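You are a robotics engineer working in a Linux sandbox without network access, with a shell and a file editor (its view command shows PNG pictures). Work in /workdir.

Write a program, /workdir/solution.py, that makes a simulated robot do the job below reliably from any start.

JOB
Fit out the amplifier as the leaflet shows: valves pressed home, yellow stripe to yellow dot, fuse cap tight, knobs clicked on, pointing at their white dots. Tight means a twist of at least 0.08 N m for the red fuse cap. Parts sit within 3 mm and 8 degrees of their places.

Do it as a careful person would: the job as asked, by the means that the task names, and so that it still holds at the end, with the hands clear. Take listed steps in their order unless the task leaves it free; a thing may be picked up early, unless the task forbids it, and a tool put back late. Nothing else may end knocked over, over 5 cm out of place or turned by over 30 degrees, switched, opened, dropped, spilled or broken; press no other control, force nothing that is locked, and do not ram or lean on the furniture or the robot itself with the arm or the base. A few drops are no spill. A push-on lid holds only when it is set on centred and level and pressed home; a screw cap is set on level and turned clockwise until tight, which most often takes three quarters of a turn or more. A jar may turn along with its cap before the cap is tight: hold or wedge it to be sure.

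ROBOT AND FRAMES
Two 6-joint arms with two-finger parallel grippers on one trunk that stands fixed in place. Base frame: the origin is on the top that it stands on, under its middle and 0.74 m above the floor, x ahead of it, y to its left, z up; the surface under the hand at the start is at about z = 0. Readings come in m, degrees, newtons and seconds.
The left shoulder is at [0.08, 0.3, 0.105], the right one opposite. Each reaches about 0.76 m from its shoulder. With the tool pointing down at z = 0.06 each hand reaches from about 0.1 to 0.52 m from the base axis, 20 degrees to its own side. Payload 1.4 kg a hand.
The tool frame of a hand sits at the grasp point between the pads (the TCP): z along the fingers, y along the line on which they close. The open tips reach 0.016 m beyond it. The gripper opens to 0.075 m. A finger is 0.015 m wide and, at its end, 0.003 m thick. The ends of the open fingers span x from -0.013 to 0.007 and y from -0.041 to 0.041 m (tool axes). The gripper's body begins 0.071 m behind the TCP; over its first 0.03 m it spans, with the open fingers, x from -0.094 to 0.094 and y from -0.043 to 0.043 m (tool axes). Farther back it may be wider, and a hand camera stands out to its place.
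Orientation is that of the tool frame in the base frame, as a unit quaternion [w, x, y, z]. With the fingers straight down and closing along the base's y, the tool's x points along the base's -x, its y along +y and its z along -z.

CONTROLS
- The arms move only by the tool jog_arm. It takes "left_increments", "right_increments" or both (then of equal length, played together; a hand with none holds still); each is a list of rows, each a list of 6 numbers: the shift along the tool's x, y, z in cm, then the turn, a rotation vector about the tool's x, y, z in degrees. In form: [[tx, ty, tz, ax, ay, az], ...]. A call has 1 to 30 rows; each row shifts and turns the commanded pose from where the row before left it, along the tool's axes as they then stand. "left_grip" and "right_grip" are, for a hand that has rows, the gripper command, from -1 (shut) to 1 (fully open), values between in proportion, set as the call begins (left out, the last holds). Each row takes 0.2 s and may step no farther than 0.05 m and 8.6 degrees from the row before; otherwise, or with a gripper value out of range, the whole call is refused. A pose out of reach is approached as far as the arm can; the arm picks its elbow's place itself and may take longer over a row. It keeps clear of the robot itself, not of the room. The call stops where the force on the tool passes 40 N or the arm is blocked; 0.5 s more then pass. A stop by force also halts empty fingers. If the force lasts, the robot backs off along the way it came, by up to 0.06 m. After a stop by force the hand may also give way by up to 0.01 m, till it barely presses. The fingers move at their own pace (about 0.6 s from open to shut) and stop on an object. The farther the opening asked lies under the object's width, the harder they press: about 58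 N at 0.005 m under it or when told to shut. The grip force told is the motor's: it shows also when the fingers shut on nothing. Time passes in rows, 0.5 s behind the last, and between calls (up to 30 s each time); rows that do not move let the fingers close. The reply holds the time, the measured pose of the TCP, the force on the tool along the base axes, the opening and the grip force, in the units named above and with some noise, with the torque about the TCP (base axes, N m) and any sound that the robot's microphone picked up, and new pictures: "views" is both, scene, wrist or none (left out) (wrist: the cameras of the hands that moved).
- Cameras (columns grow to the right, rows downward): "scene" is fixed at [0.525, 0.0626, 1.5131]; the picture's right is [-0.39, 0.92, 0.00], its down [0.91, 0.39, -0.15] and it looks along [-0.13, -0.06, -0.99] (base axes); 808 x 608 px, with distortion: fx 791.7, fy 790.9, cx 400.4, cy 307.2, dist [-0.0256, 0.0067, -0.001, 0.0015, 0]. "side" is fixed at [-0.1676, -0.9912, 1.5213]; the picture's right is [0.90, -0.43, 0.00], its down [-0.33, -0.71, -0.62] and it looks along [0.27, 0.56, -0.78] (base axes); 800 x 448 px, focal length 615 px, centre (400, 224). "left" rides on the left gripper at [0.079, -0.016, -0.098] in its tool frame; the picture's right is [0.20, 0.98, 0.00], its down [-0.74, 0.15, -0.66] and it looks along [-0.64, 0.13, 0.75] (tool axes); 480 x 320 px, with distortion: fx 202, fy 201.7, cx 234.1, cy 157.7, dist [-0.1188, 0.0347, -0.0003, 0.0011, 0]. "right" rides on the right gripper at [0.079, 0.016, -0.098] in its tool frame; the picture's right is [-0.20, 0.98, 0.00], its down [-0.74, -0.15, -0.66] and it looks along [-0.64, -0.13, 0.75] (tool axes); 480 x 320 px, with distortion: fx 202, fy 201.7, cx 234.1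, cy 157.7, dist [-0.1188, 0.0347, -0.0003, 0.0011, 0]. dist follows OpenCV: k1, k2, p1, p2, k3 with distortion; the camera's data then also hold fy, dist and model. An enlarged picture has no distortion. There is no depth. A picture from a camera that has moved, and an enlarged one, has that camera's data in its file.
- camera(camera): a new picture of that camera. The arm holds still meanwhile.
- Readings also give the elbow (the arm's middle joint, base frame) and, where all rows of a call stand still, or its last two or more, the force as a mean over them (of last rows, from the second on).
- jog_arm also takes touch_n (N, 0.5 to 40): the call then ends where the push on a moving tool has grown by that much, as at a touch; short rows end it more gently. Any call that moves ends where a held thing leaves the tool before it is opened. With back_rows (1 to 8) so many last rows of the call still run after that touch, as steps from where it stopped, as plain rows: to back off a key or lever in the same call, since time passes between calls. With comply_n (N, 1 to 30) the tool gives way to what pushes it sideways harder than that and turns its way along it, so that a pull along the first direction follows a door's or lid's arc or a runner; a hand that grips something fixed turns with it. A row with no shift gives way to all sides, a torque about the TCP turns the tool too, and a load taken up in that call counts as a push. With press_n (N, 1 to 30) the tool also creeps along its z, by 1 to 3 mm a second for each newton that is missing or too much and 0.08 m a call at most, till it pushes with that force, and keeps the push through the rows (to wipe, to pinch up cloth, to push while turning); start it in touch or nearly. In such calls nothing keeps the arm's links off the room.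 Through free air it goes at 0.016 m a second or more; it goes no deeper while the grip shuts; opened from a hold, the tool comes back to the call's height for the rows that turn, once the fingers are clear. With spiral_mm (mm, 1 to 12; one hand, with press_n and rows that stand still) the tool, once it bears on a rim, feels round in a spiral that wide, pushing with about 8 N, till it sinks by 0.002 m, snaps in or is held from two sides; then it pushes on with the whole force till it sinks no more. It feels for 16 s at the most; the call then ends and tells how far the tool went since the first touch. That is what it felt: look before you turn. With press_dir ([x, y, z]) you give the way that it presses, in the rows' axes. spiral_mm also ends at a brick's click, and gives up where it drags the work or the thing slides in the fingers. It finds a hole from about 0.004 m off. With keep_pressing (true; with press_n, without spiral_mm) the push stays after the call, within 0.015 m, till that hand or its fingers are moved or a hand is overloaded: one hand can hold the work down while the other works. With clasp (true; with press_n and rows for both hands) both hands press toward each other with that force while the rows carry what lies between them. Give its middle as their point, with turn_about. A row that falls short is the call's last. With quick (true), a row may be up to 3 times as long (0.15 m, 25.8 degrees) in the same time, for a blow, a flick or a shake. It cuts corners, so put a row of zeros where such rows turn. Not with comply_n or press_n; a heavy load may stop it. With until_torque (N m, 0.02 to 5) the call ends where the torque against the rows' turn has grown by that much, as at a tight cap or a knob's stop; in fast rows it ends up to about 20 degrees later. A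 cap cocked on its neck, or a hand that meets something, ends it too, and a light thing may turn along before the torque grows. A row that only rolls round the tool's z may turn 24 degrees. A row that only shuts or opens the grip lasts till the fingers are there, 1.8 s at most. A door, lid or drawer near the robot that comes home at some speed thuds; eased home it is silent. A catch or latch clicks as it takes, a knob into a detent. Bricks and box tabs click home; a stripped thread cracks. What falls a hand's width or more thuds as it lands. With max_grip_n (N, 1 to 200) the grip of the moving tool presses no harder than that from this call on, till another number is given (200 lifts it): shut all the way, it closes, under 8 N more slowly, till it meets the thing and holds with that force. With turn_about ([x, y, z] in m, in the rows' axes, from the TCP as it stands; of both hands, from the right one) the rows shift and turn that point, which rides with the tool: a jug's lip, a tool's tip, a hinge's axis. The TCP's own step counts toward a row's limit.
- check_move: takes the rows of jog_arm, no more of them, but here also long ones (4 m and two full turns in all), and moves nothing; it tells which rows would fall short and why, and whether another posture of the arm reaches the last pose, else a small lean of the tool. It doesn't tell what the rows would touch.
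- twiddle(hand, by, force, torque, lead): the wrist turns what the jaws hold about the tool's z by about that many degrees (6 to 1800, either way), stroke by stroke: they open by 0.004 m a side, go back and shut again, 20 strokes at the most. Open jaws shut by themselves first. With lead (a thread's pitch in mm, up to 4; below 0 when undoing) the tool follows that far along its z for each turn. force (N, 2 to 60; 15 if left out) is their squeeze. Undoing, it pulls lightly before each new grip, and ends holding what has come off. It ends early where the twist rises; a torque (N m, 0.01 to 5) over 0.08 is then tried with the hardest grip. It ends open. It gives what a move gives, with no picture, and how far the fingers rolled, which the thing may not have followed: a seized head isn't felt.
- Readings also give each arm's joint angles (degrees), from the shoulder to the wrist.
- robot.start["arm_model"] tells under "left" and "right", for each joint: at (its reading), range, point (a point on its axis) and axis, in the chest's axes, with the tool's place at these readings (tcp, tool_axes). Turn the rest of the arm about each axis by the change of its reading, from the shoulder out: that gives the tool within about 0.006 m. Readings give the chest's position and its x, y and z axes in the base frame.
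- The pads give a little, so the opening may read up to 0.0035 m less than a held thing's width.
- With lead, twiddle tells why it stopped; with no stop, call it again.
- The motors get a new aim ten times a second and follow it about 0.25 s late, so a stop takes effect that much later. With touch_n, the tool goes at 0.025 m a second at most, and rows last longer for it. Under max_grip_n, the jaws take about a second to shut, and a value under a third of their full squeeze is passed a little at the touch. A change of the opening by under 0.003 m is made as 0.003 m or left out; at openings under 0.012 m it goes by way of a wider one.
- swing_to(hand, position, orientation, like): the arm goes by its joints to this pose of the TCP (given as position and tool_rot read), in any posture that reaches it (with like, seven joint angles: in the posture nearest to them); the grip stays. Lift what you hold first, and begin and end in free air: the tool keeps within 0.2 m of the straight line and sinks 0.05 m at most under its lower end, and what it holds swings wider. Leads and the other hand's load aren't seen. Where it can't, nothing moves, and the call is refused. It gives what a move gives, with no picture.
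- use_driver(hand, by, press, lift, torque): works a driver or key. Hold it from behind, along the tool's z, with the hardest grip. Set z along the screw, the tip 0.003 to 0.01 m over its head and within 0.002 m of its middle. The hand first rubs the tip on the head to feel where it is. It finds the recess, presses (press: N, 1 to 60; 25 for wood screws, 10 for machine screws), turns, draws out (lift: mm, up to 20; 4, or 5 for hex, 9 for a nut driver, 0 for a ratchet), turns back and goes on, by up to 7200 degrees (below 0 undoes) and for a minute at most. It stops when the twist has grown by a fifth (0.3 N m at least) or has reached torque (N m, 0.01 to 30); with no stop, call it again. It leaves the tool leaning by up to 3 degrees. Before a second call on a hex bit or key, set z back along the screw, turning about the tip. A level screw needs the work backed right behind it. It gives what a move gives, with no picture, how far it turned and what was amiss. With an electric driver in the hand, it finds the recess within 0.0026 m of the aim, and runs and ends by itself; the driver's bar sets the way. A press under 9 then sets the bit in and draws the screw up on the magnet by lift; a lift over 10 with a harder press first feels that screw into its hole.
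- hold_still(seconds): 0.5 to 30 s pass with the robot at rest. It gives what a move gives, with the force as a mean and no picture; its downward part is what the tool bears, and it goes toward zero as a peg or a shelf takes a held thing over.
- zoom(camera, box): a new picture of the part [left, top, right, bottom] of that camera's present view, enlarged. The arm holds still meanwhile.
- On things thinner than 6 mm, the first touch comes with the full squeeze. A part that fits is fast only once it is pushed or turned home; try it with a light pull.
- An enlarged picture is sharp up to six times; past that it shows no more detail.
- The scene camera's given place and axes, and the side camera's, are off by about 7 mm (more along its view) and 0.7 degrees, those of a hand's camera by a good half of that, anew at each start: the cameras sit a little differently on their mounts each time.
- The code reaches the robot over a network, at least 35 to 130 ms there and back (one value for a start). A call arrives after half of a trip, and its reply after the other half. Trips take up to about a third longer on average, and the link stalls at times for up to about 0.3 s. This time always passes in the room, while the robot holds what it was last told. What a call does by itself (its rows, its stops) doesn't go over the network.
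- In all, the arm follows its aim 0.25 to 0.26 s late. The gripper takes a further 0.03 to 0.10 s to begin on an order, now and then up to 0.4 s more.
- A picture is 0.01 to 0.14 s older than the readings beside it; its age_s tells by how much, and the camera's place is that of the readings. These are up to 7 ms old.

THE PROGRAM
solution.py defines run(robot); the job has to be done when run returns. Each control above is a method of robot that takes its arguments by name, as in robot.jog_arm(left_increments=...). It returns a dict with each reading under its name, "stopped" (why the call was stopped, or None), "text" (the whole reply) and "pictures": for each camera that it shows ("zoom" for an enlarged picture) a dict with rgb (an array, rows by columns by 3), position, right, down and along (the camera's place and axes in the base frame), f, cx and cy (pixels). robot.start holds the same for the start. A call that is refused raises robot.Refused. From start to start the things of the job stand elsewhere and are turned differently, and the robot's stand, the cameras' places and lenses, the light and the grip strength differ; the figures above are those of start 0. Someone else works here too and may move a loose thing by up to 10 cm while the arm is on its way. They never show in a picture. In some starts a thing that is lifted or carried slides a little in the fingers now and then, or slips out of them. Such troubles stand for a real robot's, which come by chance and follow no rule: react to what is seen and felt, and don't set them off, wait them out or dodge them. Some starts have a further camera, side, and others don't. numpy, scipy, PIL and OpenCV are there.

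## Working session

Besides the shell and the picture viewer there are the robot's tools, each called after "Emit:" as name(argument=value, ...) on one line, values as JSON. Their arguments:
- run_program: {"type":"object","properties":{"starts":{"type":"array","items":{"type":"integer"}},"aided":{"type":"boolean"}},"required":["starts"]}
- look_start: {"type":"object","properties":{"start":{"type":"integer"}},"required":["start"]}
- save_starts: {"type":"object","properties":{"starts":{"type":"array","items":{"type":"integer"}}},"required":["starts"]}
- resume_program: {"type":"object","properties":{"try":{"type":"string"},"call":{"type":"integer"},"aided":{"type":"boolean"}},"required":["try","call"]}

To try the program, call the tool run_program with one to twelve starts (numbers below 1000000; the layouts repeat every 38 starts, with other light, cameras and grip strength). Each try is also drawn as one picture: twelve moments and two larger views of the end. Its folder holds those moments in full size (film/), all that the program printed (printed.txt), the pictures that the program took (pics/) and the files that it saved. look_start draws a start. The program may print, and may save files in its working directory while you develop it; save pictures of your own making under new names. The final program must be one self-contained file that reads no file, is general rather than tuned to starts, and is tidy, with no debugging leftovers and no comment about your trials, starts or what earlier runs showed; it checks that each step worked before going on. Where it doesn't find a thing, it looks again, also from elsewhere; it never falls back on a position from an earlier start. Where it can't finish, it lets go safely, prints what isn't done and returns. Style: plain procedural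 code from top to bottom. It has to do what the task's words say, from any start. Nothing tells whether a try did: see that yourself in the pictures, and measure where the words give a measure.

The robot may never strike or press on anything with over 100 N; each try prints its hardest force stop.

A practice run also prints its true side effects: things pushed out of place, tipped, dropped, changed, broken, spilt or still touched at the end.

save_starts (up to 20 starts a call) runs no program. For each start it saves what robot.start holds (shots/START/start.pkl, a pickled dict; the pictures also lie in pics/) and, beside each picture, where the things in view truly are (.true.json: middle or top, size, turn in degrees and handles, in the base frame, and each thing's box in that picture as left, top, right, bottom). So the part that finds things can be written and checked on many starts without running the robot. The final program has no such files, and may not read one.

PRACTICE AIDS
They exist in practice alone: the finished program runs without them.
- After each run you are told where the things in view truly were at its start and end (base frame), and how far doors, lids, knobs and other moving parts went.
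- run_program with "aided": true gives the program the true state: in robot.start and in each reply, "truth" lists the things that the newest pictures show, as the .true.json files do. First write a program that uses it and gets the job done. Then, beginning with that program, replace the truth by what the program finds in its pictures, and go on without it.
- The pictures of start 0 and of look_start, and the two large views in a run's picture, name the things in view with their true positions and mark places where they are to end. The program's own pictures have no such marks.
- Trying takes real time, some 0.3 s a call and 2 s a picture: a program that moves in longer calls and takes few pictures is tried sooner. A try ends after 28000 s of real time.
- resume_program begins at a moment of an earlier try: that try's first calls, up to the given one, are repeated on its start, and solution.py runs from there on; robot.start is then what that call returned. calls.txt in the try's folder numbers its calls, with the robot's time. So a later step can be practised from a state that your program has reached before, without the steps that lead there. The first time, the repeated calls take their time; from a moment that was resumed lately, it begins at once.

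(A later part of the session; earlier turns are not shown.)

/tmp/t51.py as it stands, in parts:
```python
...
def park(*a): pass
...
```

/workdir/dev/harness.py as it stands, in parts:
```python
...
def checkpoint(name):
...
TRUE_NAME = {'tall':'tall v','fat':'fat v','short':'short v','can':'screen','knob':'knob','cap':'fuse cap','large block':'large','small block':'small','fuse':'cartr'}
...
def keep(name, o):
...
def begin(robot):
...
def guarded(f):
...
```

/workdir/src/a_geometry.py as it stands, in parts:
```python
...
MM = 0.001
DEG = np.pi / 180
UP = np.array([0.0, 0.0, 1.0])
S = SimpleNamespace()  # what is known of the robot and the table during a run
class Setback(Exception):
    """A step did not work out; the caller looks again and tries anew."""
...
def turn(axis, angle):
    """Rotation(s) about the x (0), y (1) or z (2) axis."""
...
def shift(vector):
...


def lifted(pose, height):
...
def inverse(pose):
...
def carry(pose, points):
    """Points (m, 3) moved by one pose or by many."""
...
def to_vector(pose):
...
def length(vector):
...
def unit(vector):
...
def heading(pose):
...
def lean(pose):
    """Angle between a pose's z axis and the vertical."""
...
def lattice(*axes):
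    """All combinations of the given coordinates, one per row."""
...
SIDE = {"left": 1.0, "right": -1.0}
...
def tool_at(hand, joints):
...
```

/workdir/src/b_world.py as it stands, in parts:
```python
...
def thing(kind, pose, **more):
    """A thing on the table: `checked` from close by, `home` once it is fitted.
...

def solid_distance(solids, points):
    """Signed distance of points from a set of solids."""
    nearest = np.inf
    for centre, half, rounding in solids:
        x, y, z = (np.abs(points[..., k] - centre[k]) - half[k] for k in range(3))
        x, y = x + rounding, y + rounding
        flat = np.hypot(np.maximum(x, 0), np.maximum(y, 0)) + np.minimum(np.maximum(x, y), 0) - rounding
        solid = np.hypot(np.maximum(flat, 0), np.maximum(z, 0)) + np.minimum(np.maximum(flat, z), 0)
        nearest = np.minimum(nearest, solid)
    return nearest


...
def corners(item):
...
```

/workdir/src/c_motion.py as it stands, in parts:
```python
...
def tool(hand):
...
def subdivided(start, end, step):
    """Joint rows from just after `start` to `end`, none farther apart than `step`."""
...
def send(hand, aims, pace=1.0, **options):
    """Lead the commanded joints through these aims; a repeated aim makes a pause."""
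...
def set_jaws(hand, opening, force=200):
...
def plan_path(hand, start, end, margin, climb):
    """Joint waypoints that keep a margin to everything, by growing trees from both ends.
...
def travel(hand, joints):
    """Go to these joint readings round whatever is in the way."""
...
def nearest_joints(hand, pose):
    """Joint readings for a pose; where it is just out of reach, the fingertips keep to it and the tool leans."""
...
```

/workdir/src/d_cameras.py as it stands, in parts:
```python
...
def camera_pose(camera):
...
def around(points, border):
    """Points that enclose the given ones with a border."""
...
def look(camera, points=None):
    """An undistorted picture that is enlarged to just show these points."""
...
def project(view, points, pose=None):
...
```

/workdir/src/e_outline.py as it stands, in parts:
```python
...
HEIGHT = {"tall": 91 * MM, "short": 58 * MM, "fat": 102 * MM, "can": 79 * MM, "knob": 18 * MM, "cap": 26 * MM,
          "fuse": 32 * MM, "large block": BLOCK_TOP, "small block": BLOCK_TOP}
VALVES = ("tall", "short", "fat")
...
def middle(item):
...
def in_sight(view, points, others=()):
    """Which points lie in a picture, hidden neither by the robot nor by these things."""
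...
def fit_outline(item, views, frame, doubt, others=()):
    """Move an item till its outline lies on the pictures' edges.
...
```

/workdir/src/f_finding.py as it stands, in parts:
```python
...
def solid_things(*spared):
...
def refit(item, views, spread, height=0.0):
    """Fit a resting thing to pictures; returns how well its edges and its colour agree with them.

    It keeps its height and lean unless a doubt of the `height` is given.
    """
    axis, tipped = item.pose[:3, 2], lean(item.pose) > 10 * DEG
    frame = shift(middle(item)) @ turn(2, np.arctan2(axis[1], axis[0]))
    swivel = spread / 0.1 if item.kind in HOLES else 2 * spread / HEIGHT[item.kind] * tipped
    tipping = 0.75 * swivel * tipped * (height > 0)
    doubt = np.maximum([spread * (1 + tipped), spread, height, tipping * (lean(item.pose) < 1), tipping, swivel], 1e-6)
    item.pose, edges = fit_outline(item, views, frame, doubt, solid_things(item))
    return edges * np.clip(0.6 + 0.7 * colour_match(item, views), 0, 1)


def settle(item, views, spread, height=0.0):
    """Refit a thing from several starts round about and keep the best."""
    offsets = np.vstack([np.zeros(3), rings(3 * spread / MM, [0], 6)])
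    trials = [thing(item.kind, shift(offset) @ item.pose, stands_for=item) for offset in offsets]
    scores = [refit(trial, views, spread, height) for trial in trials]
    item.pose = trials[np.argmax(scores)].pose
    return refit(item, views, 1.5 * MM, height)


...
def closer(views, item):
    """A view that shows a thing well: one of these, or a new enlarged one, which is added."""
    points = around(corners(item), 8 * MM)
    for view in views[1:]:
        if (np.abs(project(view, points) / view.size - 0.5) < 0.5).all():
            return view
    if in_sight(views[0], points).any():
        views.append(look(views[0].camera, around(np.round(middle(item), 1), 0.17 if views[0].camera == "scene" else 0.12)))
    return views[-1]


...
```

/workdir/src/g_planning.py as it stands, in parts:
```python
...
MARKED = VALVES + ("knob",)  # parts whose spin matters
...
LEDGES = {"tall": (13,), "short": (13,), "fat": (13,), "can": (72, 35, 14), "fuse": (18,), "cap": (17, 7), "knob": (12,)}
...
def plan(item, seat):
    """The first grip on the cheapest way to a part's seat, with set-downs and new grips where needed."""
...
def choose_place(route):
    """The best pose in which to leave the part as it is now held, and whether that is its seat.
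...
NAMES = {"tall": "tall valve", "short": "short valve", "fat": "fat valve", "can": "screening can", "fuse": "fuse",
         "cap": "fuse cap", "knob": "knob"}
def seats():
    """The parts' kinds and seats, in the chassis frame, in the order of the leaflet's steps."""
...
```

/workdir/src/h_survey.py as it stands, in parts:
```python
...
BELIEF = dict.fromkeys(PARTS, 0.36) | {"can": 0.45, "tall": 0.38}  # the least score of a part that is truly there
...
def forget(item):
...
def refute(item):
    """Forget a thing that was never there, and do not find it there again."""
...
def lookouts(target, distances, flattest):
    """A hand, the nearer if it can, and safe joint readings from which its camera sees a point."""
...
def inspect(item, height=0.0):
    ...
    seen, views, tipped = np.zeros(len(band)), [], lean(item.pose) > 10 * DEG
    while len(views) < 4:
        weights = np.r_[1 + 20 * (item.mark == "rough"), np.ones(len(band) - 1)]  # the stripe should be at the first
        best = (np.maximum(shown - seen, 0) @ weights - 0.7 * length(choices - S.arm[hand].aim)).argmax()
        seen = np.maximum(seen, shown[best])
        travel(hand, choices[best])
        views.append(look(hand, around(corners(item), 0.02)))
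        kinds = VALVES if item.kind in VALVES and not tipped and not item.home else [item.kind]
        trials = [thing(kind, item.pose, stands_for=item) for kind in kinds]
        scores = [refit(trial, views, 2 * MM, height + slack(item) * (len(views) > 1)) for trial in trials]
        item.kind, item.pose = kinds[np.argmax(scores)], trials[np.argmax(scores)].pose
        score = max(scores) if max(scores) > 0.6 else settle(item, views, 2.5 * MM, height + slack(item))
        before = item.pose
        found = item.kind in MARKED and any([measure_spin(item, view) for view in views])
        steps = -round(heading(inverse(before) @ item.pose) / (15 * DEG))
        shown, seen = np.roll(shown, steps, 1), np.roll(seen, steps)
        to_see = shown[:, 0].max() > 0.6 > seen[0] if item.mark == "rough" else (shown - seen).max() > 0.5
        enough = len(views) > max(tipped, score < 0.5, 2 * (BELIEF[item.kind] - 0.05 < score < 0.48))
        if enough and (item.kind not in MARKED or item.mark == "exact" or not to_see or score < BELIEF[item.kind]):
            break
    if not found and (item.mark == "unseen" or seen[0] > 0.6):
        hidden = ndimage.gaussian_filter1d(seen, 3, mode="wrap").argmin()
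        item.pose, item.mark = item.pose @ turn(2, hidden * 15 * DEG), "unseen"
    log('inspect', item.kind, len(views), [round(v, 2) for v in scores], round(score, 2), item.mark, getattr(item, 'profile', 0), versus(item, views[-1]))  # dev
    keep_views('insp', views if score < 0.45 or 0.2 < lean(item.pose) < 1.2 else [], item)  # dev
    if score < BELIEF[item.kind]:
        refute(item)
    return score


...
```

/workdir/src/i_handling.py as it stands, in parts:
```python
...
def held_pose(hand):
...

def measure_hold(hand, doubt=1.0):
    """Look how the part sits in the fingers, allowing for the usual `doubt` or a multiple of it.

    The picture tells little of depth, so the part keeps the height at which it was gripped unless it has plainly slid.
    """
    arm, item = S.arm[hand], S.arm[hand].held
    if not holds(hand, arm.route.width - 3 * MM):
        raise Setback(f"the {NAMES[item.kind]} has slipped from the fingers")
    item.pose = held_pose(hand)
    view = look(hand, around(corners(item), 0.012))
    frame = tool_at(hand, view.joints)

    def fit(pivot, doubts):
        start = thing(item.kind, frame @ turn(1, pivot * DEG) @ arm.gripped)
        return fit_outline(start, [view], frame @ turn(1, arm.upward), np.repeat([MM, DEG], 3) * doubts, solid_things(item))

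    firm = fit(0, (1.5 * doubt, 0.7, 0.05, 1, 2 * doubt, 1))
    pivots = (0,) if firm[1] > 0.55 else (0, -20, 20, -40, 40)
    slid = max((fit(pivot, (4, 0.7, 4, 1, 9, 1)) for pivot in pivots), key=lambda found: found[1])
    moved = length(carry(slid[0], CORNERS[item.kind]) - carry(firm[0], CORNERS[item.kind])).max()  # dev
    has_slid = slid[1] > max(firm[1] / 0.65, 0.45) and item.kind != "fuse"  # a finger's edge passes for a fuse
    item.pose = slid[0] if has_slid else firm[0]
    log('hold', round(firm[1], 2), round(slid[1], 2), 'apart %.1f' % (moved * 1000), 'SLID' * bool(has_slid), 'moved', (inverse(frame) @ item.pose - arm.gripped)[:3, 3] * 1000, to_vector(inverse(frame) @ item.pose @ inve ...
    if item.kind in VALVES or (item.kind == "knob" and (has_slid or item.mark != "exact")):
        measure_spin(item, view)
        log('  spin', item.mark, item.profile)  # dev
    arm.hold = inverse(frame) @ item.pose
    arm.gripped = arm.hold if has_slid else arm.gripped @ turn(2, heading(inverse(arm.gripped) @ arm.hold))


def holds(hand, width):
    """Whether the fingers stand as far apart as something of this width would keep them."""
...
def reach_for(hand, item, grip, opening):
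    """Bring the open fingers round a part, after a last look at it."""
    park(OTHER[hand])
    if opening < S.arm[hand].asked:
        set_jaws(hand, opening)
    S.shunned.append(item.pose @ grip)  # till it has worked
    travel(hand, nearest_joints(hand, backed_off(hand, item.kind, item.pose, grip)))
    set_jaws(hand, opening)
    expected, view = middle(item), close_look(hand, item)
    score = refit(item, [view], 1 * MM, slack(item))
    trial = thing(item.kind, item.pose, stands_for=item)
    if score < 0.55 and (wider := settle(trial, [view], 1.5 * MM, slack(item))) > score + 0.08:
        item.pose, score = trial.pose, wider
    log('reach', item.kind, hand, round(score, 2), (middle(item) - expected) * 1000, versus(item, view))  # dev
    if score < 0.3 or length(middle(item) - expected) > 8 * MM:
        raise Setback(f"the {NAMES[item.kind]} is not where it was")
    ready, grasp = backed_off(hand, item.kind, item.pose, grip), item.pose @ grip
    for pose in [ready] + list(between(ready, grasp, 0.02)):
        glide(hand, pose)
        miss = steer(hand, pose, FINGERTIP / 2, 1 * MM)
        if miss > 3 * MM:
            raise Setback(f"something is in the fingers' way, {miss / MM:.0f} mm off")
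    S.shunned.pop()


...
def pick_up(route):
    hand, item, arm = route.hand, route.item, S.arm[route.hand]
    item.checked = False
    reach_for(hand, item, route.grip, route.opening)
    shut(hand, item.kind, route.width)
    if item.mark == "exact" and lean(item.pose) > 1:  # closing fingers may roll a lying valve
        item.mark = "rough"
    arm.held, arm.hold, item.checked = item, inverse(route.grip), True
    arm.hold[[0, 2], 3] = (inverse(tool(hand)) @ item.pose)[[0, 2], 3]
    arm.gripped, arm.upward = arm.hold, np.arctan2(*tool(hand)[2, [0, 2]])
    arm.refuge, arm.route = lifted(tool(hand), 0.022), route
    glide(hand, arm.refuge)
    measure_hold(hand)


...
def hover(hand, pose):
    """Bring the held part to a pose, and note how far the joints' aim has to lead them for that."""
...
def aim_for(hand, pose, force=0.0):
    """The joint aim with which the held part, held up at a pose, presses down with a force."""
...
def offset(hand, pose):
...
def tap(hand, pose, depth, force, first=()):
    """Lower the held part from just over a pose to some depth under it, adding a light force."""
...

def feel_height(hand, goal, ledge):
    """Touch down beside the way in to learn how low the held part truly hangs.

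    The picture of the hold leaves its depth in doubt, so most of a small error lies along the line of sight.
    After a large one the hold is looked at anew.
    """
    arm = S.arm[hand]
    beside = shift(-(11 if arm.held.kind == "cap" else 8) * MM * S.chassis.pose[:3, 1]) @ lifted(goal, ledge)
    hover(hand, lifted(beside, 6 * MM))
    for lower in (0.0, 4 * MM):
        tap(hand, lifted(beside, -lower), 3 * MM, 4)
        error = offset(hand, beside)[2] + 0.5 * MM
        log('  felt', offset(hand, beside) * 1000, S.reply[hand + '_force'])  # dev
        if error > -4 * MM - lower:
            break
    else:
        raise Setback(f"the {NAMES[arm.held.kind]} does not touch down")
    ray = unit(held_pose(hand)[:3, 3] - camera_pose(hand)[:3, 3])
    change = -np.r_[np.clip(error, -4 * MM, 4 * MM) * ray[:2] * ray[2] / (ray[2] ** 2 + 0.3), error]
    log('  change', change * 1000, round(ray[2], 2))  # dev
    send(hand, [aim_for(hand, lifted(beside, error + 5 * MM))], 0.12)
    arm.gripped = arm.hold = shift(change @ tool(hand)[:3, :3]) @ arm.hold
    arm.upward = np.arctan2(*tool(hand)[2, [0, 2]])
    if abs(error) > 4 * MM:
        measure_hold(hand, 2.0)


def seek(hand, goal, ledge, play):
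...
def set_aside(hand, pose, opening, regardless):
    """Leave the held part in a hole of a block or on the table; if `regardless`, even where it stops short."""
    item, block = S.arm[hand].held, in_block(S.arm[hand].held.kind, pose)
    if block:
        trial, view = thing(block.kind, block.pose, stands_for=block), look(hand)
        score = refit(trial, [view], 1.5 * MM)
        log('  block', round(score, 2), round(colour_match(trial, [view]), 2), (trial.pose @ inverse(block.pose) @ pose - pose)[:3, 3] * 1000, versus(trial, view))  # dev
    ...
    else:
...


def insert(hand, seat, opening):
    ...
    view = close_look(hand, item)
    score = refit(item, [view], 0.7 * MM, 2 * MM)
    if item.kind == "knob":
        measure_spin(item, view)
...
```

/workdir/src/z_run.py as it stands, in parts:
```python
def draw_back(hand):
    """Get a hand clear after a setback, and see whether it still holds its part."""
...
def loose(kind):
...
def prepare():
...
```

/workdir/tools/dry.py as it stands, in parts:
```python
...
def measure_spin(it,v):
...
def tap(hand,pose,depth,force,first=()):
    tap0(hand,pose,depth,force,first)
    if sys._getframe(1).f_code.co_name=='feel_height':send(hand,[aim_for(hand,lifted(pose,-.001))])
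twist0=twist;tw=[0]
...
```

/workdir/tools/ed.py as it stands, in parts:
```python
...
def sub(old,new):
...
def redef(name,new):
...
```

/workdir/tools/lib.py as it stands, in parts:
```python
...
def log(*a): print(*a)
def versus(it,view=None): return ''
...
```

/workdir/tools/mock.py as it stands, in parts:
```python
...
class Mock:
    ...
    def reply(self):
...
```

```bash
cd /workdir; cat > /tmp/a.py <<'EOF'
import pickle
exec(open('/workdir/tools/lib.py').read())
H=sum([pickle.load(open(f'data/slide{k}.pkl','rb')) for k in (0,1)],[])
# cols: 0 score,1-6 vec,7-9 err,10 lean,11-13 shift in level
for kind in ('tall','short','fat','can','knob','cap','fuse'):
    N=[h for h in H if h.kind==kind and abs(h.err0[2])<.004]
    print(kind,len(N))
    for k,name in enumerate(('null','small','big')):
        R=[list(h.res.items())[k] for h in N if len(h.res)>k]
        if not R: continue
        best=[r[3:][r[3:,0].argmax()] for d,r in R]
        ratio=np.array([b[0]/max(r[1,0],.01) for b,(d,r) in zip(best,R)]);dz=np.array([b[13] for b in best]);ez=np.array([abs(b[9]) for b in best])
        det=[((ratio>t)&(np.abs(dz)>4 if kind in VALVES+('can',) else np.abs(dz)>2.5)).mean() for t in (1.0,1.08,1.15,1.25,1.4)]
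        print('  ',name,'ratio',np.percentile(ratio,[5,25,50,75,95]),'detected',np.array(det),'|ez|',np.percentile(ez,[50,90]))
    U=[h for h in N if h.tilt<10]
    for j in (0,1): 
        a=np.array([h.res[0][j] for h in U]);print('   firm',j,'score',a[:,0].mean().round(3),'pivot',a[:,5].mean().round(2),a[:,5].std().round(2),'xy err',np.percentile(length(a[:,7:9]),[50,90]),'lean err',np.abs(a[:,10]-[h.tilt for h in U]).mean().round(2))
    print('   prior xy err',np.percentile([length(h.err0[:2])*1000 for h in U],[50,90]),'lean err',np.mean([abs(lean(h.frame@h.gripped)/DEG-h.tilt) for h in U]).round(2))
print()
for h in H:
    if abs(h.err0[2])>.0055:
        r=h.res[0];b=r[3:][r[3:,0].argmax()];print(h.run,h.call,h.kind,h.width,'err0',h.err0*1000,'scores',r[:,0],'best dz %.1f'%b[13],'err',b[7:10])
EOF
python3 /tmp/a.py
```

```text
tall 87
   null ratio [0.8  0.99 1.   1.03 1.07] detected [0.05 0.01 0.01 0.   0.  ] |ez| [1.11 4.62]
   small ratio [1.18 1.32 1.44 1.65 2.15] detected [1.   1.   0.97 0.85 0.55] |ez| [0.75 3.  ]
   big ratio [1.19 1.43 1.72 2.07 2.56] detected [1.   1.   0.97 0.87 0.77] |ez| [0.82 2.52]
   firm 0 score 0.679 pivot -0.79 1.47 xy err [1.67 3.  ] lean err 1.07
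   firm 1 score 0.671 pivot -0.52 0.76 xy err [1.72 3.06] lean err 0.82
   prior xy err [1.83 3.3 ] lean err 0.53
short 72
   null ratio [0.77 0.94 0.99 1.01 1.11] detected [0. 0. 0. 0. 0.] |ez| [1.16 5.33]
   small ratio [1.11 1.5  1.63 1.86 2.54] detected [1.   0.97 0.89 0.86 0.81] |ez| [0.97 2.46]
   big ratio [1.28 1.54 1.78 2.01 3.15] detected [1.   1.   0.99 0.94 0.9 ] |ez| [1.13 2.64]
   firm 0 score 0.669 pivot 0.23 0.93 xy err [1.5  2.91] lean err 0.73
   firm 1 score 0.665 pivot 0.0 0.48 xy err [1.54 2.6 ] lean err 0.6
   prior xy err [1.75 3.21] lean err 0.42
fat 99
   null ratio [0.94 0.99 1.   1.02 1.09] detected [0.06 0.01 0.   0.   0.  ] |ez| [1.15 3.44]
   small ratio [1.07 1.23 1.4  1.6  2.08] detected [0.96 0.94 0.87 0.71 0.51] |ez| [0.78 2.8 ]
   big ratio [1.16 1.33 1.47 1.78 2.75] detected [1.   0.99 0.95 0.87 0.6 ] |ez| [0.92 2.99]
   firm 0 score 0.559 pivot -0.59 1.83 xy err [1.86 3.4 ] lean err 1.15
   firm 1 score 0.554 pivot -0.45 1.19 xy err [1.68 2.96] lean err 0.89
   prior xy err [1.79 3.37] lean err 0.62
can 85
   null ratio [0.61 1.   1.04 1.09 1.25] detected [0.02 0.01 0.   0.   0.  ] |ez| [0.66 5.68]
   small ratio [1.21 1.5  1.77 2.01 2.53] detected [0.99 0.99 0.98 0.93 0.86] |ez| [0.53 2.02]
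   big ratio [1.52 1.81 2.07 2.45 3.54] detected [1.   1.   1.   1.   0.98] |ez| [0.48 2.24]
   firm 0 score 0.637 pivot -0.07 1.32 xy err [1.86 3.29] lean err 0.85
   firm 1 score 0.632 pivot 0.06 0.72 xy err [1.82 3.29] lean err 0.68
   prior xy err [1.86 3.83] lean err 0.57
knob 112
   null ratio [0.91 0.97 1.   1.03 1.11] detected [0.05 0.   0.   0.   0.  ] |ez| [1.21 2.5 ]
   small ratio [1.01 1.13 1.22 1.38 2.73] detected [0.9  0.81 0.7  0.43 0.25] |ez| [0.73 1.64]
   firm 0 score 0.568 pivot -0.19 0.88 xy err [1.43 2.73] lean err 0.69
   firm 1 score 0.563 pivot -0.09 0.34 xy err [1.47 2.71] lean err 0.51
   prior xy err [1.8 3.4] lean err 0.44
cap 34
   null ratio [0.98 1.   1.01 1.03 1.23] detected [0.03 0.03 0.03 0.03 0.03] |ez| [0.55 1.46]
   small ratio [1.02 1.07 1.17 1.39 2.2 ] detected [0.88 0.65 0.5  0.41 0.24] |ez| [0.54 1.39]
   firm 0 score 0.741 pivot 0.07 1.21 xy err [1.82 4.01] lean err 1.0
   firm 1 score 0.733 pivot 0.12 0.42 xy err [1.79 3.64] lean err 0.54
   prior xy err [2.16 3.67] lean err 0.33
fuse 42
   null ratio [0.84 0.94 1.   1.03 1.14] detected [0.17 0.1  0.05 0.02 0.02] |ez| [3.28 5.27]
   small ratio [0.74 0.85 0.98 1.15 1.58] detected [0.4  0.33 0.29 0.24 0.1 ] |ez| [0.72 2.19]
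   firm 0 score 0.364 pivot 0.21 0.48 xy err [1.77 3.63] lean err 0.6
   firm 1 score 0.361 pivot 0.08 0.24 xy err [1.81 3.62] lean err 0.52
   prior xy err [2.02 3.79] lean err 0.42

042_start51 771 short 31.1 err0 [-2.16  0.2  -6.54] scores [0.72 0.71 0.77 0.76 0.38 0.42] best dz 0.4 err [-1.73 -0.59 -5.58]
042_start52 465 fat 39.3 err0 [-4.09  4.23 10.73] scores [0.49 0.45 0.56 0.51 0.4  0.39] best dz -7.2 err [-2.13  0.02 11.26]
042_start52 532 fat 39.5 err0 [-2.07 -2.46 12.5 ] scores [0.42 0.41 0.49 0.54 0.54 0.53] best dz -10.4 err [-1.9  -3.32  2.02]
042_start60 352 tall 28.2 err0 [-0.53  3.16 15.35] scores [0.75 0.75 0.77 0.77 0.76 0.44] best dz 0.3 err [-1.29  2.79 16.01]
042_start67 682 can 37.6 err0 [-2.48 -0.43 12.58] scores [0.5  0.47 0.78 0.79 0.79 0.77] best dz -10.8 err [-2.53  1.02  1.71]
042_start67 778 can 36.9 err0 [-3.17 -2.07  6.18] scores [0.45 0.42 0.63 0.77 0.76 0.33] best dz -5.9 err [-2.32  0.36  0.11]
042_start69 681 fat 40.9 err0 [-0.47  1.74  9.37] scores [0.42 0.42 0.53 0.55 0.5  0.33] best dz -6.2 err [ 1.97 -2.57  9.45]
043_start62 138 tall 27.3 err0 [-3.47  0.56  5.88] scores [0.6  0.59 0.59 0.68 0.67 0.64] best dz -6.1 err [-2.66  1.16 -0.19]
043_start66 339 tall 27.0 err0 [-0.74 -0.72 11.34] scores [0.55 0.55 0.59 0.71 0.72 0.71] best dz -12.4 err [-0.12 -0.58 -1.06]
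043_start73 785 can 38.0 err0 [ 3.1   1.93 22.45] scores [0.48 0.47 0.54 0.52 0.77 0.77] best dz -19.5 err [2.02 1.05 2.96]
042_start52 462 fat 39.3 err0 [-3.99  1.71 10.68] scores [0.47 0.46 0.58 0.52 0.51 0.4 ] best dz -7.4 err [-2.98 -2.78 10.3 ]
042_start52 530 fat 39.5 err0 [-4.72 -1.78 14.1 ] scores [0.4  0.4  0.45 0.55 0.54 0.53] best dz -13.1 err [-3.84 -1.89  0.96]
042_start67 461 fat 42.2 err0 [-1.84 -2.03  6.83] scores [0.55 0.54 0.59 0.54 0.36 0.41] best dz -4.5 err [-1.98 -0.13  7.77]
042_start69 664 fat 40.9 err0 [ 0.35 -5.07  9.08] scores [0.47 0.45 0.58 0.55 0.54 0.32] best dz -6.2 err [ 2.21 -0.59  8.46]
043_start62 140 tall 27.3 err0 [-1.65  1.99  6.02] scores [0.65 0.6  0.62 0.69 0.68 0.58] best dz -6.2 err [-0.85  1.32 -0.16]
043_start66 342 tall 27.0 err0 [-0.57 -1.32 10.5 ] scores [0.53 0.47 0.68 0.7  0.71 0.7 ] best dz -12.3 err [-0.2  -1.07 -1.8 ]
043_start73 289 tall 27.2 err0 [3.05 1.14 6.56] scores [0.73 0.73 0.75 0.72 0.69 0.51] best dz -1.5 err [ 4.17 -0.4   2.39]
043_start73 788 can 37.6 err0 [-0.88 -3.5  18.69] scores [0.37 0.36 0.45 0.33 0.66 0.66] best dz -18.5 err [ 0.52 -2.02  0.2 ]
```

```bash
cd /workdir; cat > /tmp/e2.py <<'EOF'
exec(open('/workdir/tools/ed.py').read())
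redef('measure_hold','''
def uphill(hand):
    """The turn about the tool's y axis that brings its z axis nearest to straight up."""
    return np.arctan2(*tool(hand)[2, [0, 2]])


def fit_hold(hand, view):
    """The held part's pose in a picture, and whether it has slid.

    The picture tells little of depth, so the part stays as it was gripped unless it has plainly sunk or swung.
    """
    arm, kind, frame = S.arm[hand], S.arm[hand].held.kind, tool_at(hand, view.joints)

    def fit(upward, drop, pivot, doubts):
        level = turn(1, upward)
        start = thing(kind, frame @ level @ shift(-drop * MM * UP) @ turn(1, pivot * DEG) @ inverse(level) @ arm.gripped)
        return fit_outline(start, [view], frame @ level, np.repeat([MM, DEG], 3) * doubts, solid_things(arm.held))

    stood = lean(turn(1, -arm.upward) @ arm.gripped) < 20 * DEG
    firm, score = fit(arm.upward, 0, 0, (1.2, 0.7, 0.05, 1, 0.7 if stood else 2, 1))
    options = [(score, firm)]
    if kind != "fuse":  # a finger's edge may pass for a fuse
        for upward, drop in lattice((arm.upward, uphill(hand)), np.arange(4, 0.3 * HEIGHT[kind] / MM, 7)):
            pose, found = fit(upward, drop, 0, (1, 0.7, 2.5, 1, 1.5, 1))
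            far = length((pose - firm)[:3, 3]) > min(4 * MM, HEIGHT[kind] / 7)
            options.append((found / (1.1 if kind in VALVES else 1.2) * far, pose))
        for pivot in (0,) if max(found for found, _ in options) > 0.55 else (0, -20, 20, -40, 40):
            pose, found = fit(arm.upward, 0, pivot, (4, 0.7, 4, 1, 9, 1))
            options.append((found / (1.3 if kind in VALVES else 1.55) * (found > 0.45), pose))
    best = np.argmax([found for found, _ in options])
    S.scores = round(score, 2), round(max([found for found, _ in options[1:]] or [0]), 2), best  # dev
    return options[best][1], best > 0


def measure_hold(hand):
    """Look how the part sits in the fingers."""
    arm, item = S.arm[hand], S.arm[hand].held
    if not holds(hand, arm.route.width - 3 * MM):
        raise Setback(f"the {NAMES[item.kind]} has slipped from the fingers")
    item.pose = held_pose(hand)
    view = look(hand, around(corners(item), 0.014))
    frame, (item.pose, has_slid) = tool_at(hand, view.joints), fit_hold(hand, view)
    log('hold', *S.scores[:2], 'apart %d' % S.scores[2], 'SLID' * bool(has_slid), 'moved', (inverse(frame) @ item.pose - arm.gripped)[:3, 3] * 1000, to_vector(inverse(frame) @ item.pose @ inverse(arm.gripped))[3:] / DEG, 'w %.1f' % (arm.opening * 1000), versus(item, view))  # dev
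    if item.kind in MARKED:
        before, known = item.pose, item.kind == "knob" and item.mark == "exact"
        measure_spin(item, view)
        log('  spin', item.mark, item.profile)  # dev
        change = heading(inverse(before) @ item.pose)
        if known and abs(change) < 8 * DEG:  # a pointer shows less well in the hand than on the table
            item.pose = before @ turn(2, 0.35 * change)
    arm.hold = inverse(frame) @ item.pose
    arm.gripped = arm.hold if has_slid else arm.gripped @ turn(2, heading(inverse(arm.gripped) @ arm.hold))
''')
sub('arm.gripped, arm.upward = arm.hold, np.arctan2(*tool(hand)[2, [0, 2]])','arm.gripped, arm.upward = arm.hold, uphill(hand)')
redef('feel_height','''
def feel_height(hand, goal, ledge):
    """Touch down beside the way in to learn how low the held part truly hangs.

    The picture of the hold leaves its depth in doubt, so most of a small error lies along the line of sight.
    A large one means that the part has sunk in the fingers.
    """
    arm = S.arm[hand]
    beside = shift(-(11 if arm.held.kind == "cap" else 8) * MM * S.chassis.pose[:3, 1]) @ lifted(goal, ledge)
    hover(hand, lifted(beside, 6 * MM))
    for lower in (0.0, 4 * MM, 8 * MM):
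        tap(hand, lifted(beside, -lower), 3 * MM, 4)
        error = offset(hand, beside)[2] + 0.5 * MM
        log('  felt', offset(hand, beside) * 1000, S.reply[hand + '_force'])  # dev
        if error > -4 * MM - lower:
            break
    else:
        raise Setback(f"the {NAMES[arm.held.kind]} does not touch down")
    ray, small = unit(held_pose(hand)[:3, 3] - camera_pose(hand)[:3, 3]), abs(error) < 4 * MM
    change = -error * np.r_[small * ray[:2] * ray[2] / (ray[2] ** 2 + 0.3), 1]
    log('  change', change * 1000, round(ray[2], 2))  # dev
    send(hand, [aim_for(hand, lifted(beside, error + 5 * MM))] * 3, 0.12)
    arm.gripped = arm.hold = shift(change @ tool(hand)[:3, :3]) @ (arm.hold if small else arm.gripped)
    arm.upward = uphill(hand)
    if not small:
        measure_hold(hand)
''')
sub('''    if score < BELIEF[item.kind]:
        refute(item)''','''    if score < BELIEF[item.kind] and not item.home:
        refute(item)''')
sub('''    points = around(corners(item), 8 * MM)
    for view in views[1:]:
        if (np.abs(project(view, points) / view.size - 0.5) < 0.5).all():
            return view
    if in_sight(views[0], points).any():
        views.append(look(views[0].camera, around(np.round(middle(item), 1), 0.17 if views[0].camera == "scene" else 0.12)))
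    return views[-1]
''','''    points, spot = around(corners(item), 8 * MM), np.round(middle(item), 1)
    for view in views[1:]:
        if length(view.spot - spot) < MM or (np.abs(project(view, points) / view.size - 0.5) < 0.5).all():
            return view
    if in_sight(views[0], points).any():
        views.append(look(views[0].camera, around(spot, 0.17 if views[0].camera == "scene" else 0.12)))
        views[-1].spot = spot
    return views[-1]
''')
sub('''    tipping = 0.75 * swivel * tipped * (height > 0)
    doubt = np.maximum([spread * (1 + tipped), spread, height, tipping * (lean(item.pose) < 1), tipping, swivel], 1e-6)
''','''    tipping = 1.5 * DEG if item.home and item.kind in VALVES else 0.75 * swivel * tipped * (height > 0)
    doubt = np.maximum([spread * (1 + tipped), spread, height, tipping * (lean(item.pose) < 1), tipping, swivel], 1e-6)
''')
sub('''trials = [thing(kind, item.pose, stands_for=item) for kind in kinds]''','''trials = [stand_in(item, kind=kind) for kind in kinds]''')
sub('''trials = [thing(item.kind, shift(offset) @ item.pose, stands_for=item) for offset in offsets]''','''trials = [stand_in(item, pose=shift(offset) @ item.pose) for offset in offsets]''')
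sub('''            trial = thing(item.kind, item.pose, stands_for=item)
            score''','''            trial = stand_in(item)
            score''')
sub('''    trial = thing(item.kind, item.pose, stands_for=item)
    if score < 0.55''','''    trial = stand_in(item)
    if score < 0.55''')
sub('thing(block.kind, block.pose, stands_for=block), look(hand)','stand_in(block), look(hand)')
sub('''def solid_distance(solids''','''def stand_in(item, **changes):
    """A copy of a thing to try changes on."""
    return SimpleNamespace(**{"stands_for": item, **vars(item), **changes})


def solid_distance(solids''')
EOF
python3 /tmp/e2.py; grep -n "stands_for" src/[a-z]_*.py | cut -c1-150; python3 - <<'EOF'
import pickle,glob,re,os
exec(open('/workdir/tools/lib.py').read())
for s in (64,73,62):
    v=pickle.load(open(sorted(glob.glob(f'runs/043_start{s}/scan_*.pkl'),key=os.path.getmtime)[0],'rb'))[0];print(len(v),len({(round(w.f),*np.round(w.centre)) for w in v}))
EOF
cat > /tmp/t.py <<'EOF'
import pickle,sys
exec(open('/workdir/tools/lib.py').read())
H=pickle.load(open('data/holds.pkl','rb'));S.random=np.random.default_rng(0);run=None;R=[]
for h in H[int(sys.argv[1])::2]:
    if h.run!=run: run=h.run;S.arm=pickle.load(open(max(glob.glob(f'runs/{run}/ck_*.pkl'),key=os.path.getmtime),'rb'))['arm']
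    v,kind,pose,others,T=pickle.load(open(h.file,'rb'));S.things=[thing(k,p) for k,p in others];a=S.arm[v.camera];a.held=thing(kind,pose);a.gripped,a.upward,a.joints=h.gripped,h.upward,v.joints
    p,slid=fit_hold(v.camera,v);c=[0,0,(HEIGHT[kind]-.013*(kind in VALVES))/2];e=(carry(p,c)-h.centre)*1000;e0=(carry(h.frame@h.gripped,c)-h.centre)*1000
    if slid or abs(e[2])>5: print(h.run,h.call,kind,'SLID'*int(slid),*S.scores,'prior',e0,'now',e,'lean %.0f/%d'%(lean(p)/DEG,h.tilt))
EOF
export OMP_NUM_THREADS=1 OPENBLAS_NUM_THREADS=1; python3 /tmp/t.py 0 > /tmp/o0 & python3 /tmp/t.py 1 > /tmp/o1; wait; sort /tmp/o0 /tmp/o1
```

```text
src/b_world.py:68:    return SimpleNamespace(**{"stands_for": item, **vars(item), **changes})
src/f_finding.py:149:    spared = [getattr(item, "stands_for", item) for item in spared]
55 14
55 25
14 14
042_start48 562 fat SLID 0.45 0.47 1 prior [ 1.16 -3.95  4.57] now [ 3.15 -0.5   4.95] lean 1/3
042_start51 771 short  0.72 0.59 0 prior [-2.16  0.2  -6.54] now [-1.76  0.24 -6.24] lean 97/97
042_start51 873 can SLID 0.54 0.54 4 prior [ 1.04  0.39 -0.67] now [ 0.21 -1.17 -2.93] lean 0/0
042_start52 403 fat  0.54 0.45 0 prior [-3.95 -3.79  5.16] now [-2.85 -2.69  7.26] lean 4/7
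042_start52 462 fat SLID 0.46 0.48 1 prior [-3.99  1.71 10.68] now [-2.98 -2.67 10.3 ] lean 1/6
042_start52 465 fat  0.48 0.47 0 prior [-4.09  4.23 10.73] now [-3.33  3.99  7.02] lean 1/0
042_start52 530 fat SLID 0.4 0.5 2 prior [-4.72 -1.78 14.1 ] now [-3.75 -1.81  0.88] lean 3/4
042_start52 532 fat SLID 0.41 0.5 6 prior [-2.07 -2.46 12.5 ] now [-2.11 -2.82  0.35] lean 2/1
042_start52 790 can SLID 0.55 0.63 1 prior [ 0.26 -0.57  4.31] now [-0.87 -1.02 -0.32] lean 0/0
042_start54 592 short SLID 0.59 0.67 1 prior [-1.71  0.28 -1.13] now [-1.63 -0.21  1.89] lean 1/1
042_start54 595 short SLID 0.55 0.6 5 prior [ 0.14  1.42 -0.48] now [1.   0.78 2.15] lean 2/3
042_start56 409 fat SLID 0.47 0.47 1 prior [-1.6  4.8  1.3] now [-1.08  0.87  1.74] lean 1/5
042_start60 352 tall  0.75 0.59 0 prior [-0.53  3.16 15.35] now [-1.35  2.85 15.47] lean 93/87
042_start67 461 fat  0.54 0.5 0 prior [-1.84 -2.03  6.83] now [-1.6  -1.39  8.16] lean 2/1
042_start67 682 can SLID 0.47 0.66 2 prior [-2.48 -0.43 12.58] now [-2.51  0.99  1.86] lean 2/3
042_start67 778 can SLID 0.41 0.64 4 prior [-3.17 -2.07  6.18] now [-2.35  0.25  0.15] lean 8/8
042_start69 1152 knob SLID 0.47 0.55 1 prior [-2.14  3.11 -0.84] now [-1.18  2.42  0.99] lean 1/1
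042_start69 1154 knob SLID 0.5 0.54 2 prior [ 0.95  3.26 -1.83] now [0.23 2.31 0.02] lean 3/4
042_start69 664 fat  0.46 0.46 0 prior [ 0.35 -5.07  9.08] now [ 0.1  -3.7   8.83] lean 2/4
042_start69 681 fat SLID 0.42 0.43 9 prior [-0.47  1.74  9.37] now [ 1.74 -2.18  9.63] lean 2/8
043_start50 740 cap SLID 0.37 0.64 1 prior [-0.91  0.66 -2.81] now [-0.35  1.3   1.33] lean 1/0
043_start54 452 fat  0.6 0.47 0 prior [-2.15  2.91  4.44] now [-1.49  3.63  5.2 ] lean 0/1
043_start54 938 knob SLID 0.55 0.58 2 prior [ 0.25  0.4  -1.18] now [0.44 0.32 0.45] lean 2/0
043_start62 138 tall SLID 0.59 0.62 1 prior [-3.47  0.56  5.88] now [-2.88  1.35  0.47] lean 1/1
043_start62 140 tall SLID 0.61 0.63 5 prior [-1.65  1.99  6.02] now [-0.77  1.55  0.45] lean 1/1
043_start62 583 short SLID 0.53 0.58 3 prior [-0.61  3.15  0.67] now [-1.31  2.12 -1.92] lean 2/2
043_start62 586 short SLID 0.59 0.59 3 prior [-1.7   2.4   1.22] now [-0.74  1.47 -0.37] lean 5/4
043_start64 445 fat SLID 0.43 0.46 1 prior [1.7  2.65 4.43] now [1.8  1.39 6.26] lean 4/2
043_start65 225 tall SLID 0.33 0.34 6 prior [1.39 3.4  1.3 ] now [ -0.16   4.19 -10.81] lean 2/1
043_start65 329 tall SLID 0.5 0.55 1 prior [0.57 0.68 4.66] now [-0.52  0.59 -0.84] lean 1/1
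043_start65 331 tall SLID 0.55 0.61 1 prior [-0.64 -0.25  4.46] now [-1.13  0.39 -1.31] lean 1/2
043_start66 339 tall SLID 0.53 0.65 3 prior [-0.74 -0.72 11.34] now [ 0.14 -0.59 -1.46] lean 0/1
043_start66 342 tall SLID 0.46 0.64 2 prior [-0.57 -1.32 10.5 ] now [-0.42 -1.08 -1.45] lean 1/2
043_start66 388 tall SLID 0.59 0.6 2 prior [1.61 7.33 0.82] now [-0.94  2.61 -5.01] lean 13/12
043_start66 426 tall SLID 0.6 0.63 6 prior [6.38 0.71 0.86] now [ 1.49 -0.07 -5.46] lean 7/6
043_start66 465 tall SLID 0.57 0.62 2 prior [ 5.13 -4.6   3.9 ] now [ 2.6  -2.59 -3.2 ] lean 8/9
043_start66 613 tall SLID 0.55 0.58 1 prior [-1.32 -2.43  3.81] now [-2.2   0.28  3.39] lean 3/4
043_start67 411 fat SLID 0.69 0.69 1 prior [-2.46 -1.25  1.88] now [ 0.57 -0.98  0.97] lean 97/100
043_start67 441 fat  0.56 0.46 0 prior [-1.83 -0.37  3.95] now [-1.34  0.3   5.66] lean 3/1
043_start73 785 can SLID 0.46 0.64 6 prior [ 3.1   1.93 22.45] now [2.04 1.1  2.92] lean 1/2
043_start73 788 can SLID 0.37 0.55 3 prior [-0.88 -3.5  18.69] now [ 0.46 -2.03  0.24] lean 5/5
```

```bash
cd /workdir; python3 - <<'EOF'
exec(open('/workdir/tools/ed.py').read())
sub("options.append((found / (1.1 if kind in VALVES else 1.2) * far, pose))","options.append((found / (1.1 if kind in VALVES else 1.2) * (far and found > 0.45), pose))")
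sub('''    score = refit(item, [view], 0.7 * MM, 2 * MM)
    if item.kind == "knob":''','''    score = refit(item, [view], (1.2 if item.kind in VALVES else 0.7) * MM, 2 * MM)
    if item.kind == "knob":''')
EOF
cat tools/surv.py dev/surv2.py tools/res.sh tools/build.sh; cat tools/t_find.py | head -30; ls runs/043_start64/ck_* | sort -t_ -k3 -n | head -3; for d in runs/043_start*; do echo $d $(grep -m1 "=== leg" $d/log.txt | cut -d' ' -f1); done
```

```text
# load a survey made after calibration (dev/surv2.py); the truth is moved into the program's frame
def survey_data(i):
    d=glob.glob(f'/workdir/runs/024_start{i}/views.pkl')[-1][:-9]
    vars(S).update(pickle.load(open(d+'ck_cal.pkl','rb')));V,t1,t0=pickle.load(open(d+'views.pkl','rb'))
    T=[];S.ghosts=[];S.shunned=[];S.clicked=False
    for t in t0+t1:
        if not any(t['name']==u['name'] and length(np.subtract(t['centre'],u['centre']))<.01 for u in T):T.append(dict(t))
    c=[t for t in T if 'chassis' in t['name']][0];F=S.chassis.pose@inverse(shift([*c['centre'][:2],0])@turn(2,c['yaw']*DEG))
    for t in T:t['centre']=carry(F,np.array(t['centre']));t['yaw']+=heading(F)/DEG
    for v in V:v.rgb=v.rgb.astype(np.uint8);v.colours={};v.robot=robot_balls(v)
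    return T,V
NAME={'tall':'tall v','fat':'fat v','short':'short v','can':'screen','knob':'knob','cap':'fuse cap','large block':'large','small block':'small','fuse':'cartr'}
def centre(it): return carry(it.pose,[0,0,(HEIGHT[it.kind]-.013*(it.kind in VALVES))/2])

def run_survey(run):
    """scene views of the first survey of a full run"""
    import json,re
    d=f'/workdir/runs/{run}/';c=min(int(re.findall(r'\d+',f)[-1]) for f in glob.glob(d+'ck_*.pkl'))
    vars(S).update(pickle.load(open(d+f'ck_{c}.pkl','rb')));V=[]
    for f in sorted(glob.glob(d+'pics/*_zoom.json'),key=lambda f:int(re.findall(r'\d+',f)[-1]))[8:]:
        P=json.load(open(f));scene=np.allclose(P['position'],S.lens['scene']['position'],atol=1e-3)
        if V and not scene: break
        if scene and (V or abs(P['f']-S.lens['scene']['f'])<30): P['rgb']=cv2.imread(f[:-4]+'png')[...,::-1];V.append(as_view('scene',P))
    return V
def offline_closer(views,item):
    ok=[v for v in views[1:] if (np.abs(project(v,around(corners(item),8*MM))/v.size-.5)<.5).all()]
    return ok[0] if ok else max(views[1:],key=lambda v:-np.abs(project(v,middle(item))/v.size-.5).max())
def run(robot):
    S.calls=0;set_up(Counted(robot));S.truth=robot.start.get('truth');t0=time.process_time()
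    for h in SIDE: rise(h)
    find_chassis()
    for h in SIDE:
        calibrate(h);m=fit_arm(h);log(h,len(m),m.round(1),time.process_time()-t0)
        travel(h,parked(h))
    checkpoint('cal')
    V=[look('scene')]
    for x,y in lattice((.17,.47),(-.55,-.28,0,.28,.55)):
        if in_frame('scene',S.scene_pose,np.array([x,y,0]),-100):V.append(look('scene',lattice((x-.17,x+.17),(y-.16,y+.16),[0.02])))
    keep('views',([slim(v) for v in V],S.truth,robot.start.get('truth')))
#!/bin/sh
# res.sh <run folder> <call> [code]: build a program that goes on from that checkpoint
cd /workdir
cat > dev/_res.py <<EOT
def run(robot):
    restore(robot, 'runs/$1/ck_$2.pkl'); S.truth = robot.start.get('truth') or S.truth
    guarded(lambda: (${3:-work()}))
EOT
tools/build.sh _res
#!/bin/sh
# build.sh [dev script]: concatenate the modules (plus harness and a dev main) into solution.py; without one, drop the "# dev" lines
cd /workdir
if [ -n "$1" ]; then cat src/[a-z]_*.py dev/harness.py dev/$1.py > solution.py; else cat src/[a-z]_*.py | grep -v '# dev$' > solution.py; fi
python3 -m py_compile solution.py && wc -l solution.py
exec(open('/workdir/tools/lib.py').read());exec(open('/workdir/tools/surv.py').read())
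def closer(views,item): return max(views[1:],key=lambda v:-np.abs(project(v,middle(item))/v.size-.5).max())
ims=[]
for i in map(int,sys.argv[1:]):
    T,z=survey_data(i);t0=time.time();s=''
    find(z,HOLES,.4);K=[k for k in STOCK if k not in HOLES];find(z,K,.5);find_in_holes(z);find(z,K,.38,True)
    for it in sorted(S.things[2:],key=lambda it:list(STOCK).index(it.kind)):
        d=min([length(centre(it)-t['centre']) for t in T if NAME[it.kind] in t['name']],default=.999)
        bad=d>.005 and not(d==.999 and it.kind in HOLES)
        s+=' %s%d%s'%(it.kind[:2],it.score*100,'!%d'%(d*1000) if bad else '')
        if bad or it.score<.45 and lean(it.pose)>.1:im=drawn(closer(z,it),[it],(),(250,250),.15);cv2.putText(im,'%d %s %d %d'%(i,it.kind,it.score*100,d*1000),(3,15),0,.5,(255,255,0),2);ims.append(im)
    for kind in STOCK:
        for t in T:
            if NAME[kind] in t['name'] and not any(it.kind==kind and length(centre(it)-t['centre'])<.005 for it in S.things):
                s+=' MISS-'+kind;it=thing('knob',shift(t['centre']));im=drawn(closer(z,it),[thing('fuse',shift(t['centre']))],(),(250,250),.15);cv2.putText(im,'%d MISS %s'%(i,kind),(3,15),0,.5,(255,0,0),2);ims.append(im)
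    map_clutter(z[0]);sp=[(it.kind[0],measure_spin(it,[closer(z,it)]),it) for it in S.things if it.kind in VALVES+('knob',)]
    for k,ok,it in sp:it.spun=ok
    pickle.dump(S.things,open(f'data/things{i}.pkl','wb'));s+=' |'+' '.join('%s%d'%(k,it.profile*100)+('(%d)'%(wrap(heading(it.pose)-min(T,key=lambda t:length(t['centre']-centre(it)))['yaw']*DEG)/DEG) if ok and lean(it.pose)<.1 else '') for k,ok,it in sp)
    print(i,'%.0fs'%(time.time()-t0),s)
pickle.dump(ims,open('/tmp/ims%d.pkl'%(int(sys.argv[1])%2),'wb'))
runs/043_start64/ck_69.pkl
runs/043_start64/ck_171.pkl
runs/043_start64/ck_192.pkl
runs/043_start43
runs/043_start50 [179]
runs/043_start53 [595]
runs/043_start54 [147]
runs/043_start62 [123]
runs/043_start63 [150]
runs/043_start64 [171]
runs/043_start65 [162]
runs/043_start66 [202]
runs/043_start67 [169]
runs/043_start70 [176]
runs/043_start73 [188]
```

```bash
cd /workdir; cat > dev/drop.py <<'EOF'
def experiment():
    prepare()
    rng = np.random.default_rng(int(S.reply['t'] * 10)); done = []
    S.before = look('scene')
    for kind, seat in seats()[7:]:
        seat = S.chassis.pose @ seat
        for item in loose(kind):
            route = plan(item, seat)
            if route: break
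        else: continue
        hand = route.hand; arm = S.arm[hand]
        try:
            pick_up(route)
            pose, seated = choose_place(route)
            goal = nearest_joints(hand, lifted(pose, (LEDGES[kind][0] + 7 if seated else 20) * MM) @ inverse(arm.hold))
            path = plan_path(hand, arm.aim, goal, .03, .2) or plan_path(hand, arm.aim, goal, .02, .05)
            if not path: continue
            rows = np.vstack([subdivided(a, b, DEG) for a, b in zip([arm.aim] + path, path)])
            n = int(len(rows) * rng.uniform(.05, .8)); send(hand, list(rows[:n:3]) + [rows[n]] * 2)
            at = held_pose(hand)[:3, 3]
            try: set_jaws(hand, .07)
            except Setback: pass
            arm.held = None; forget(item); done.append((kind, at)); log('dropped', kind, at * 1000)
            send(hand, [arm.aim] * 8); park(hand)
        except Setback as e:
            log('SETBACK', e); draw_back(hand); park(hand)
    for hand in SIDE: park(hand)
    V = [look('scene')]; T = list(S.truth)
    for x, y in lattice((.1, .3, .5), (-.4, -.2, 0, .2)):
        V.append(look('scene', around(np.array([x, y, 0]), .17))); V[-1].spot = np.array([x, y, 0])
        T += [t for t in S.truth if not any(t['name'] == u['name'] and length(np.subtract(t['centre'], u['centre'])) < .005 for u in T)]
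    checkpoint('dropped'); W = []; n = S.calls
    c = S.true_chassis; F = S.chassis.pose @ inverse(shift([*c['centre'][:2], 0]) @ turn(2, c['yaw'] * DEG))
    for t in T:
        if any(TRUE_NAME[k] in t['name'] for k in ('can', 'knob', 'cap', 'fuse')):
            p = carry(F, np.array(t['centre'])); log('lies', t['name'], p * 1000, t['tilt'])
            hand, choices = lookouts(p, (.2, .32), 45 * DEG) if t['tilt'] > 10 else (None, None)
            for k in range(2 if hand else 0):
                travel(hand, choices[length(choices - S.arm[hand].aim).argmin() if k == 0 else rng.integers(len(choices))])
                W.append((t, look(hand, around(p, .06))))
    keep('dropped', (V, W, T, F, done, n, S.before))
    for hand in SIDE: park(hand)
def run(robot):
    begin(robot); guarded(experiment)
EOF
tools/build.sh drop; tools/brief.sh 043_start53 0 600 | cut -c1-900
```

```text
2520 solution.py
 scan:s- i:ta2.60e i:ta3.54u i:fa3.53u i:ta1.58e i:sh2.60r i:kn1.65e i:ca1.61u i:kn3.38e i:ca1.75u i:sh2.59u i:fu1.65u i:kn2.52e i:ca1.60u i:ta2.21r scan:s- i:ta2.20u scan:l-ta scan:l- i:ta2.19u scan:l- i:ta2.29u scan:r- i:ta2.25u scan:r- i:ta3.34u scan:l-ta scan:l- i:ta3.37e scan:l- i:ta2.65r
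595 tall l c2.2 L0e g45/38 t754 r.65
```

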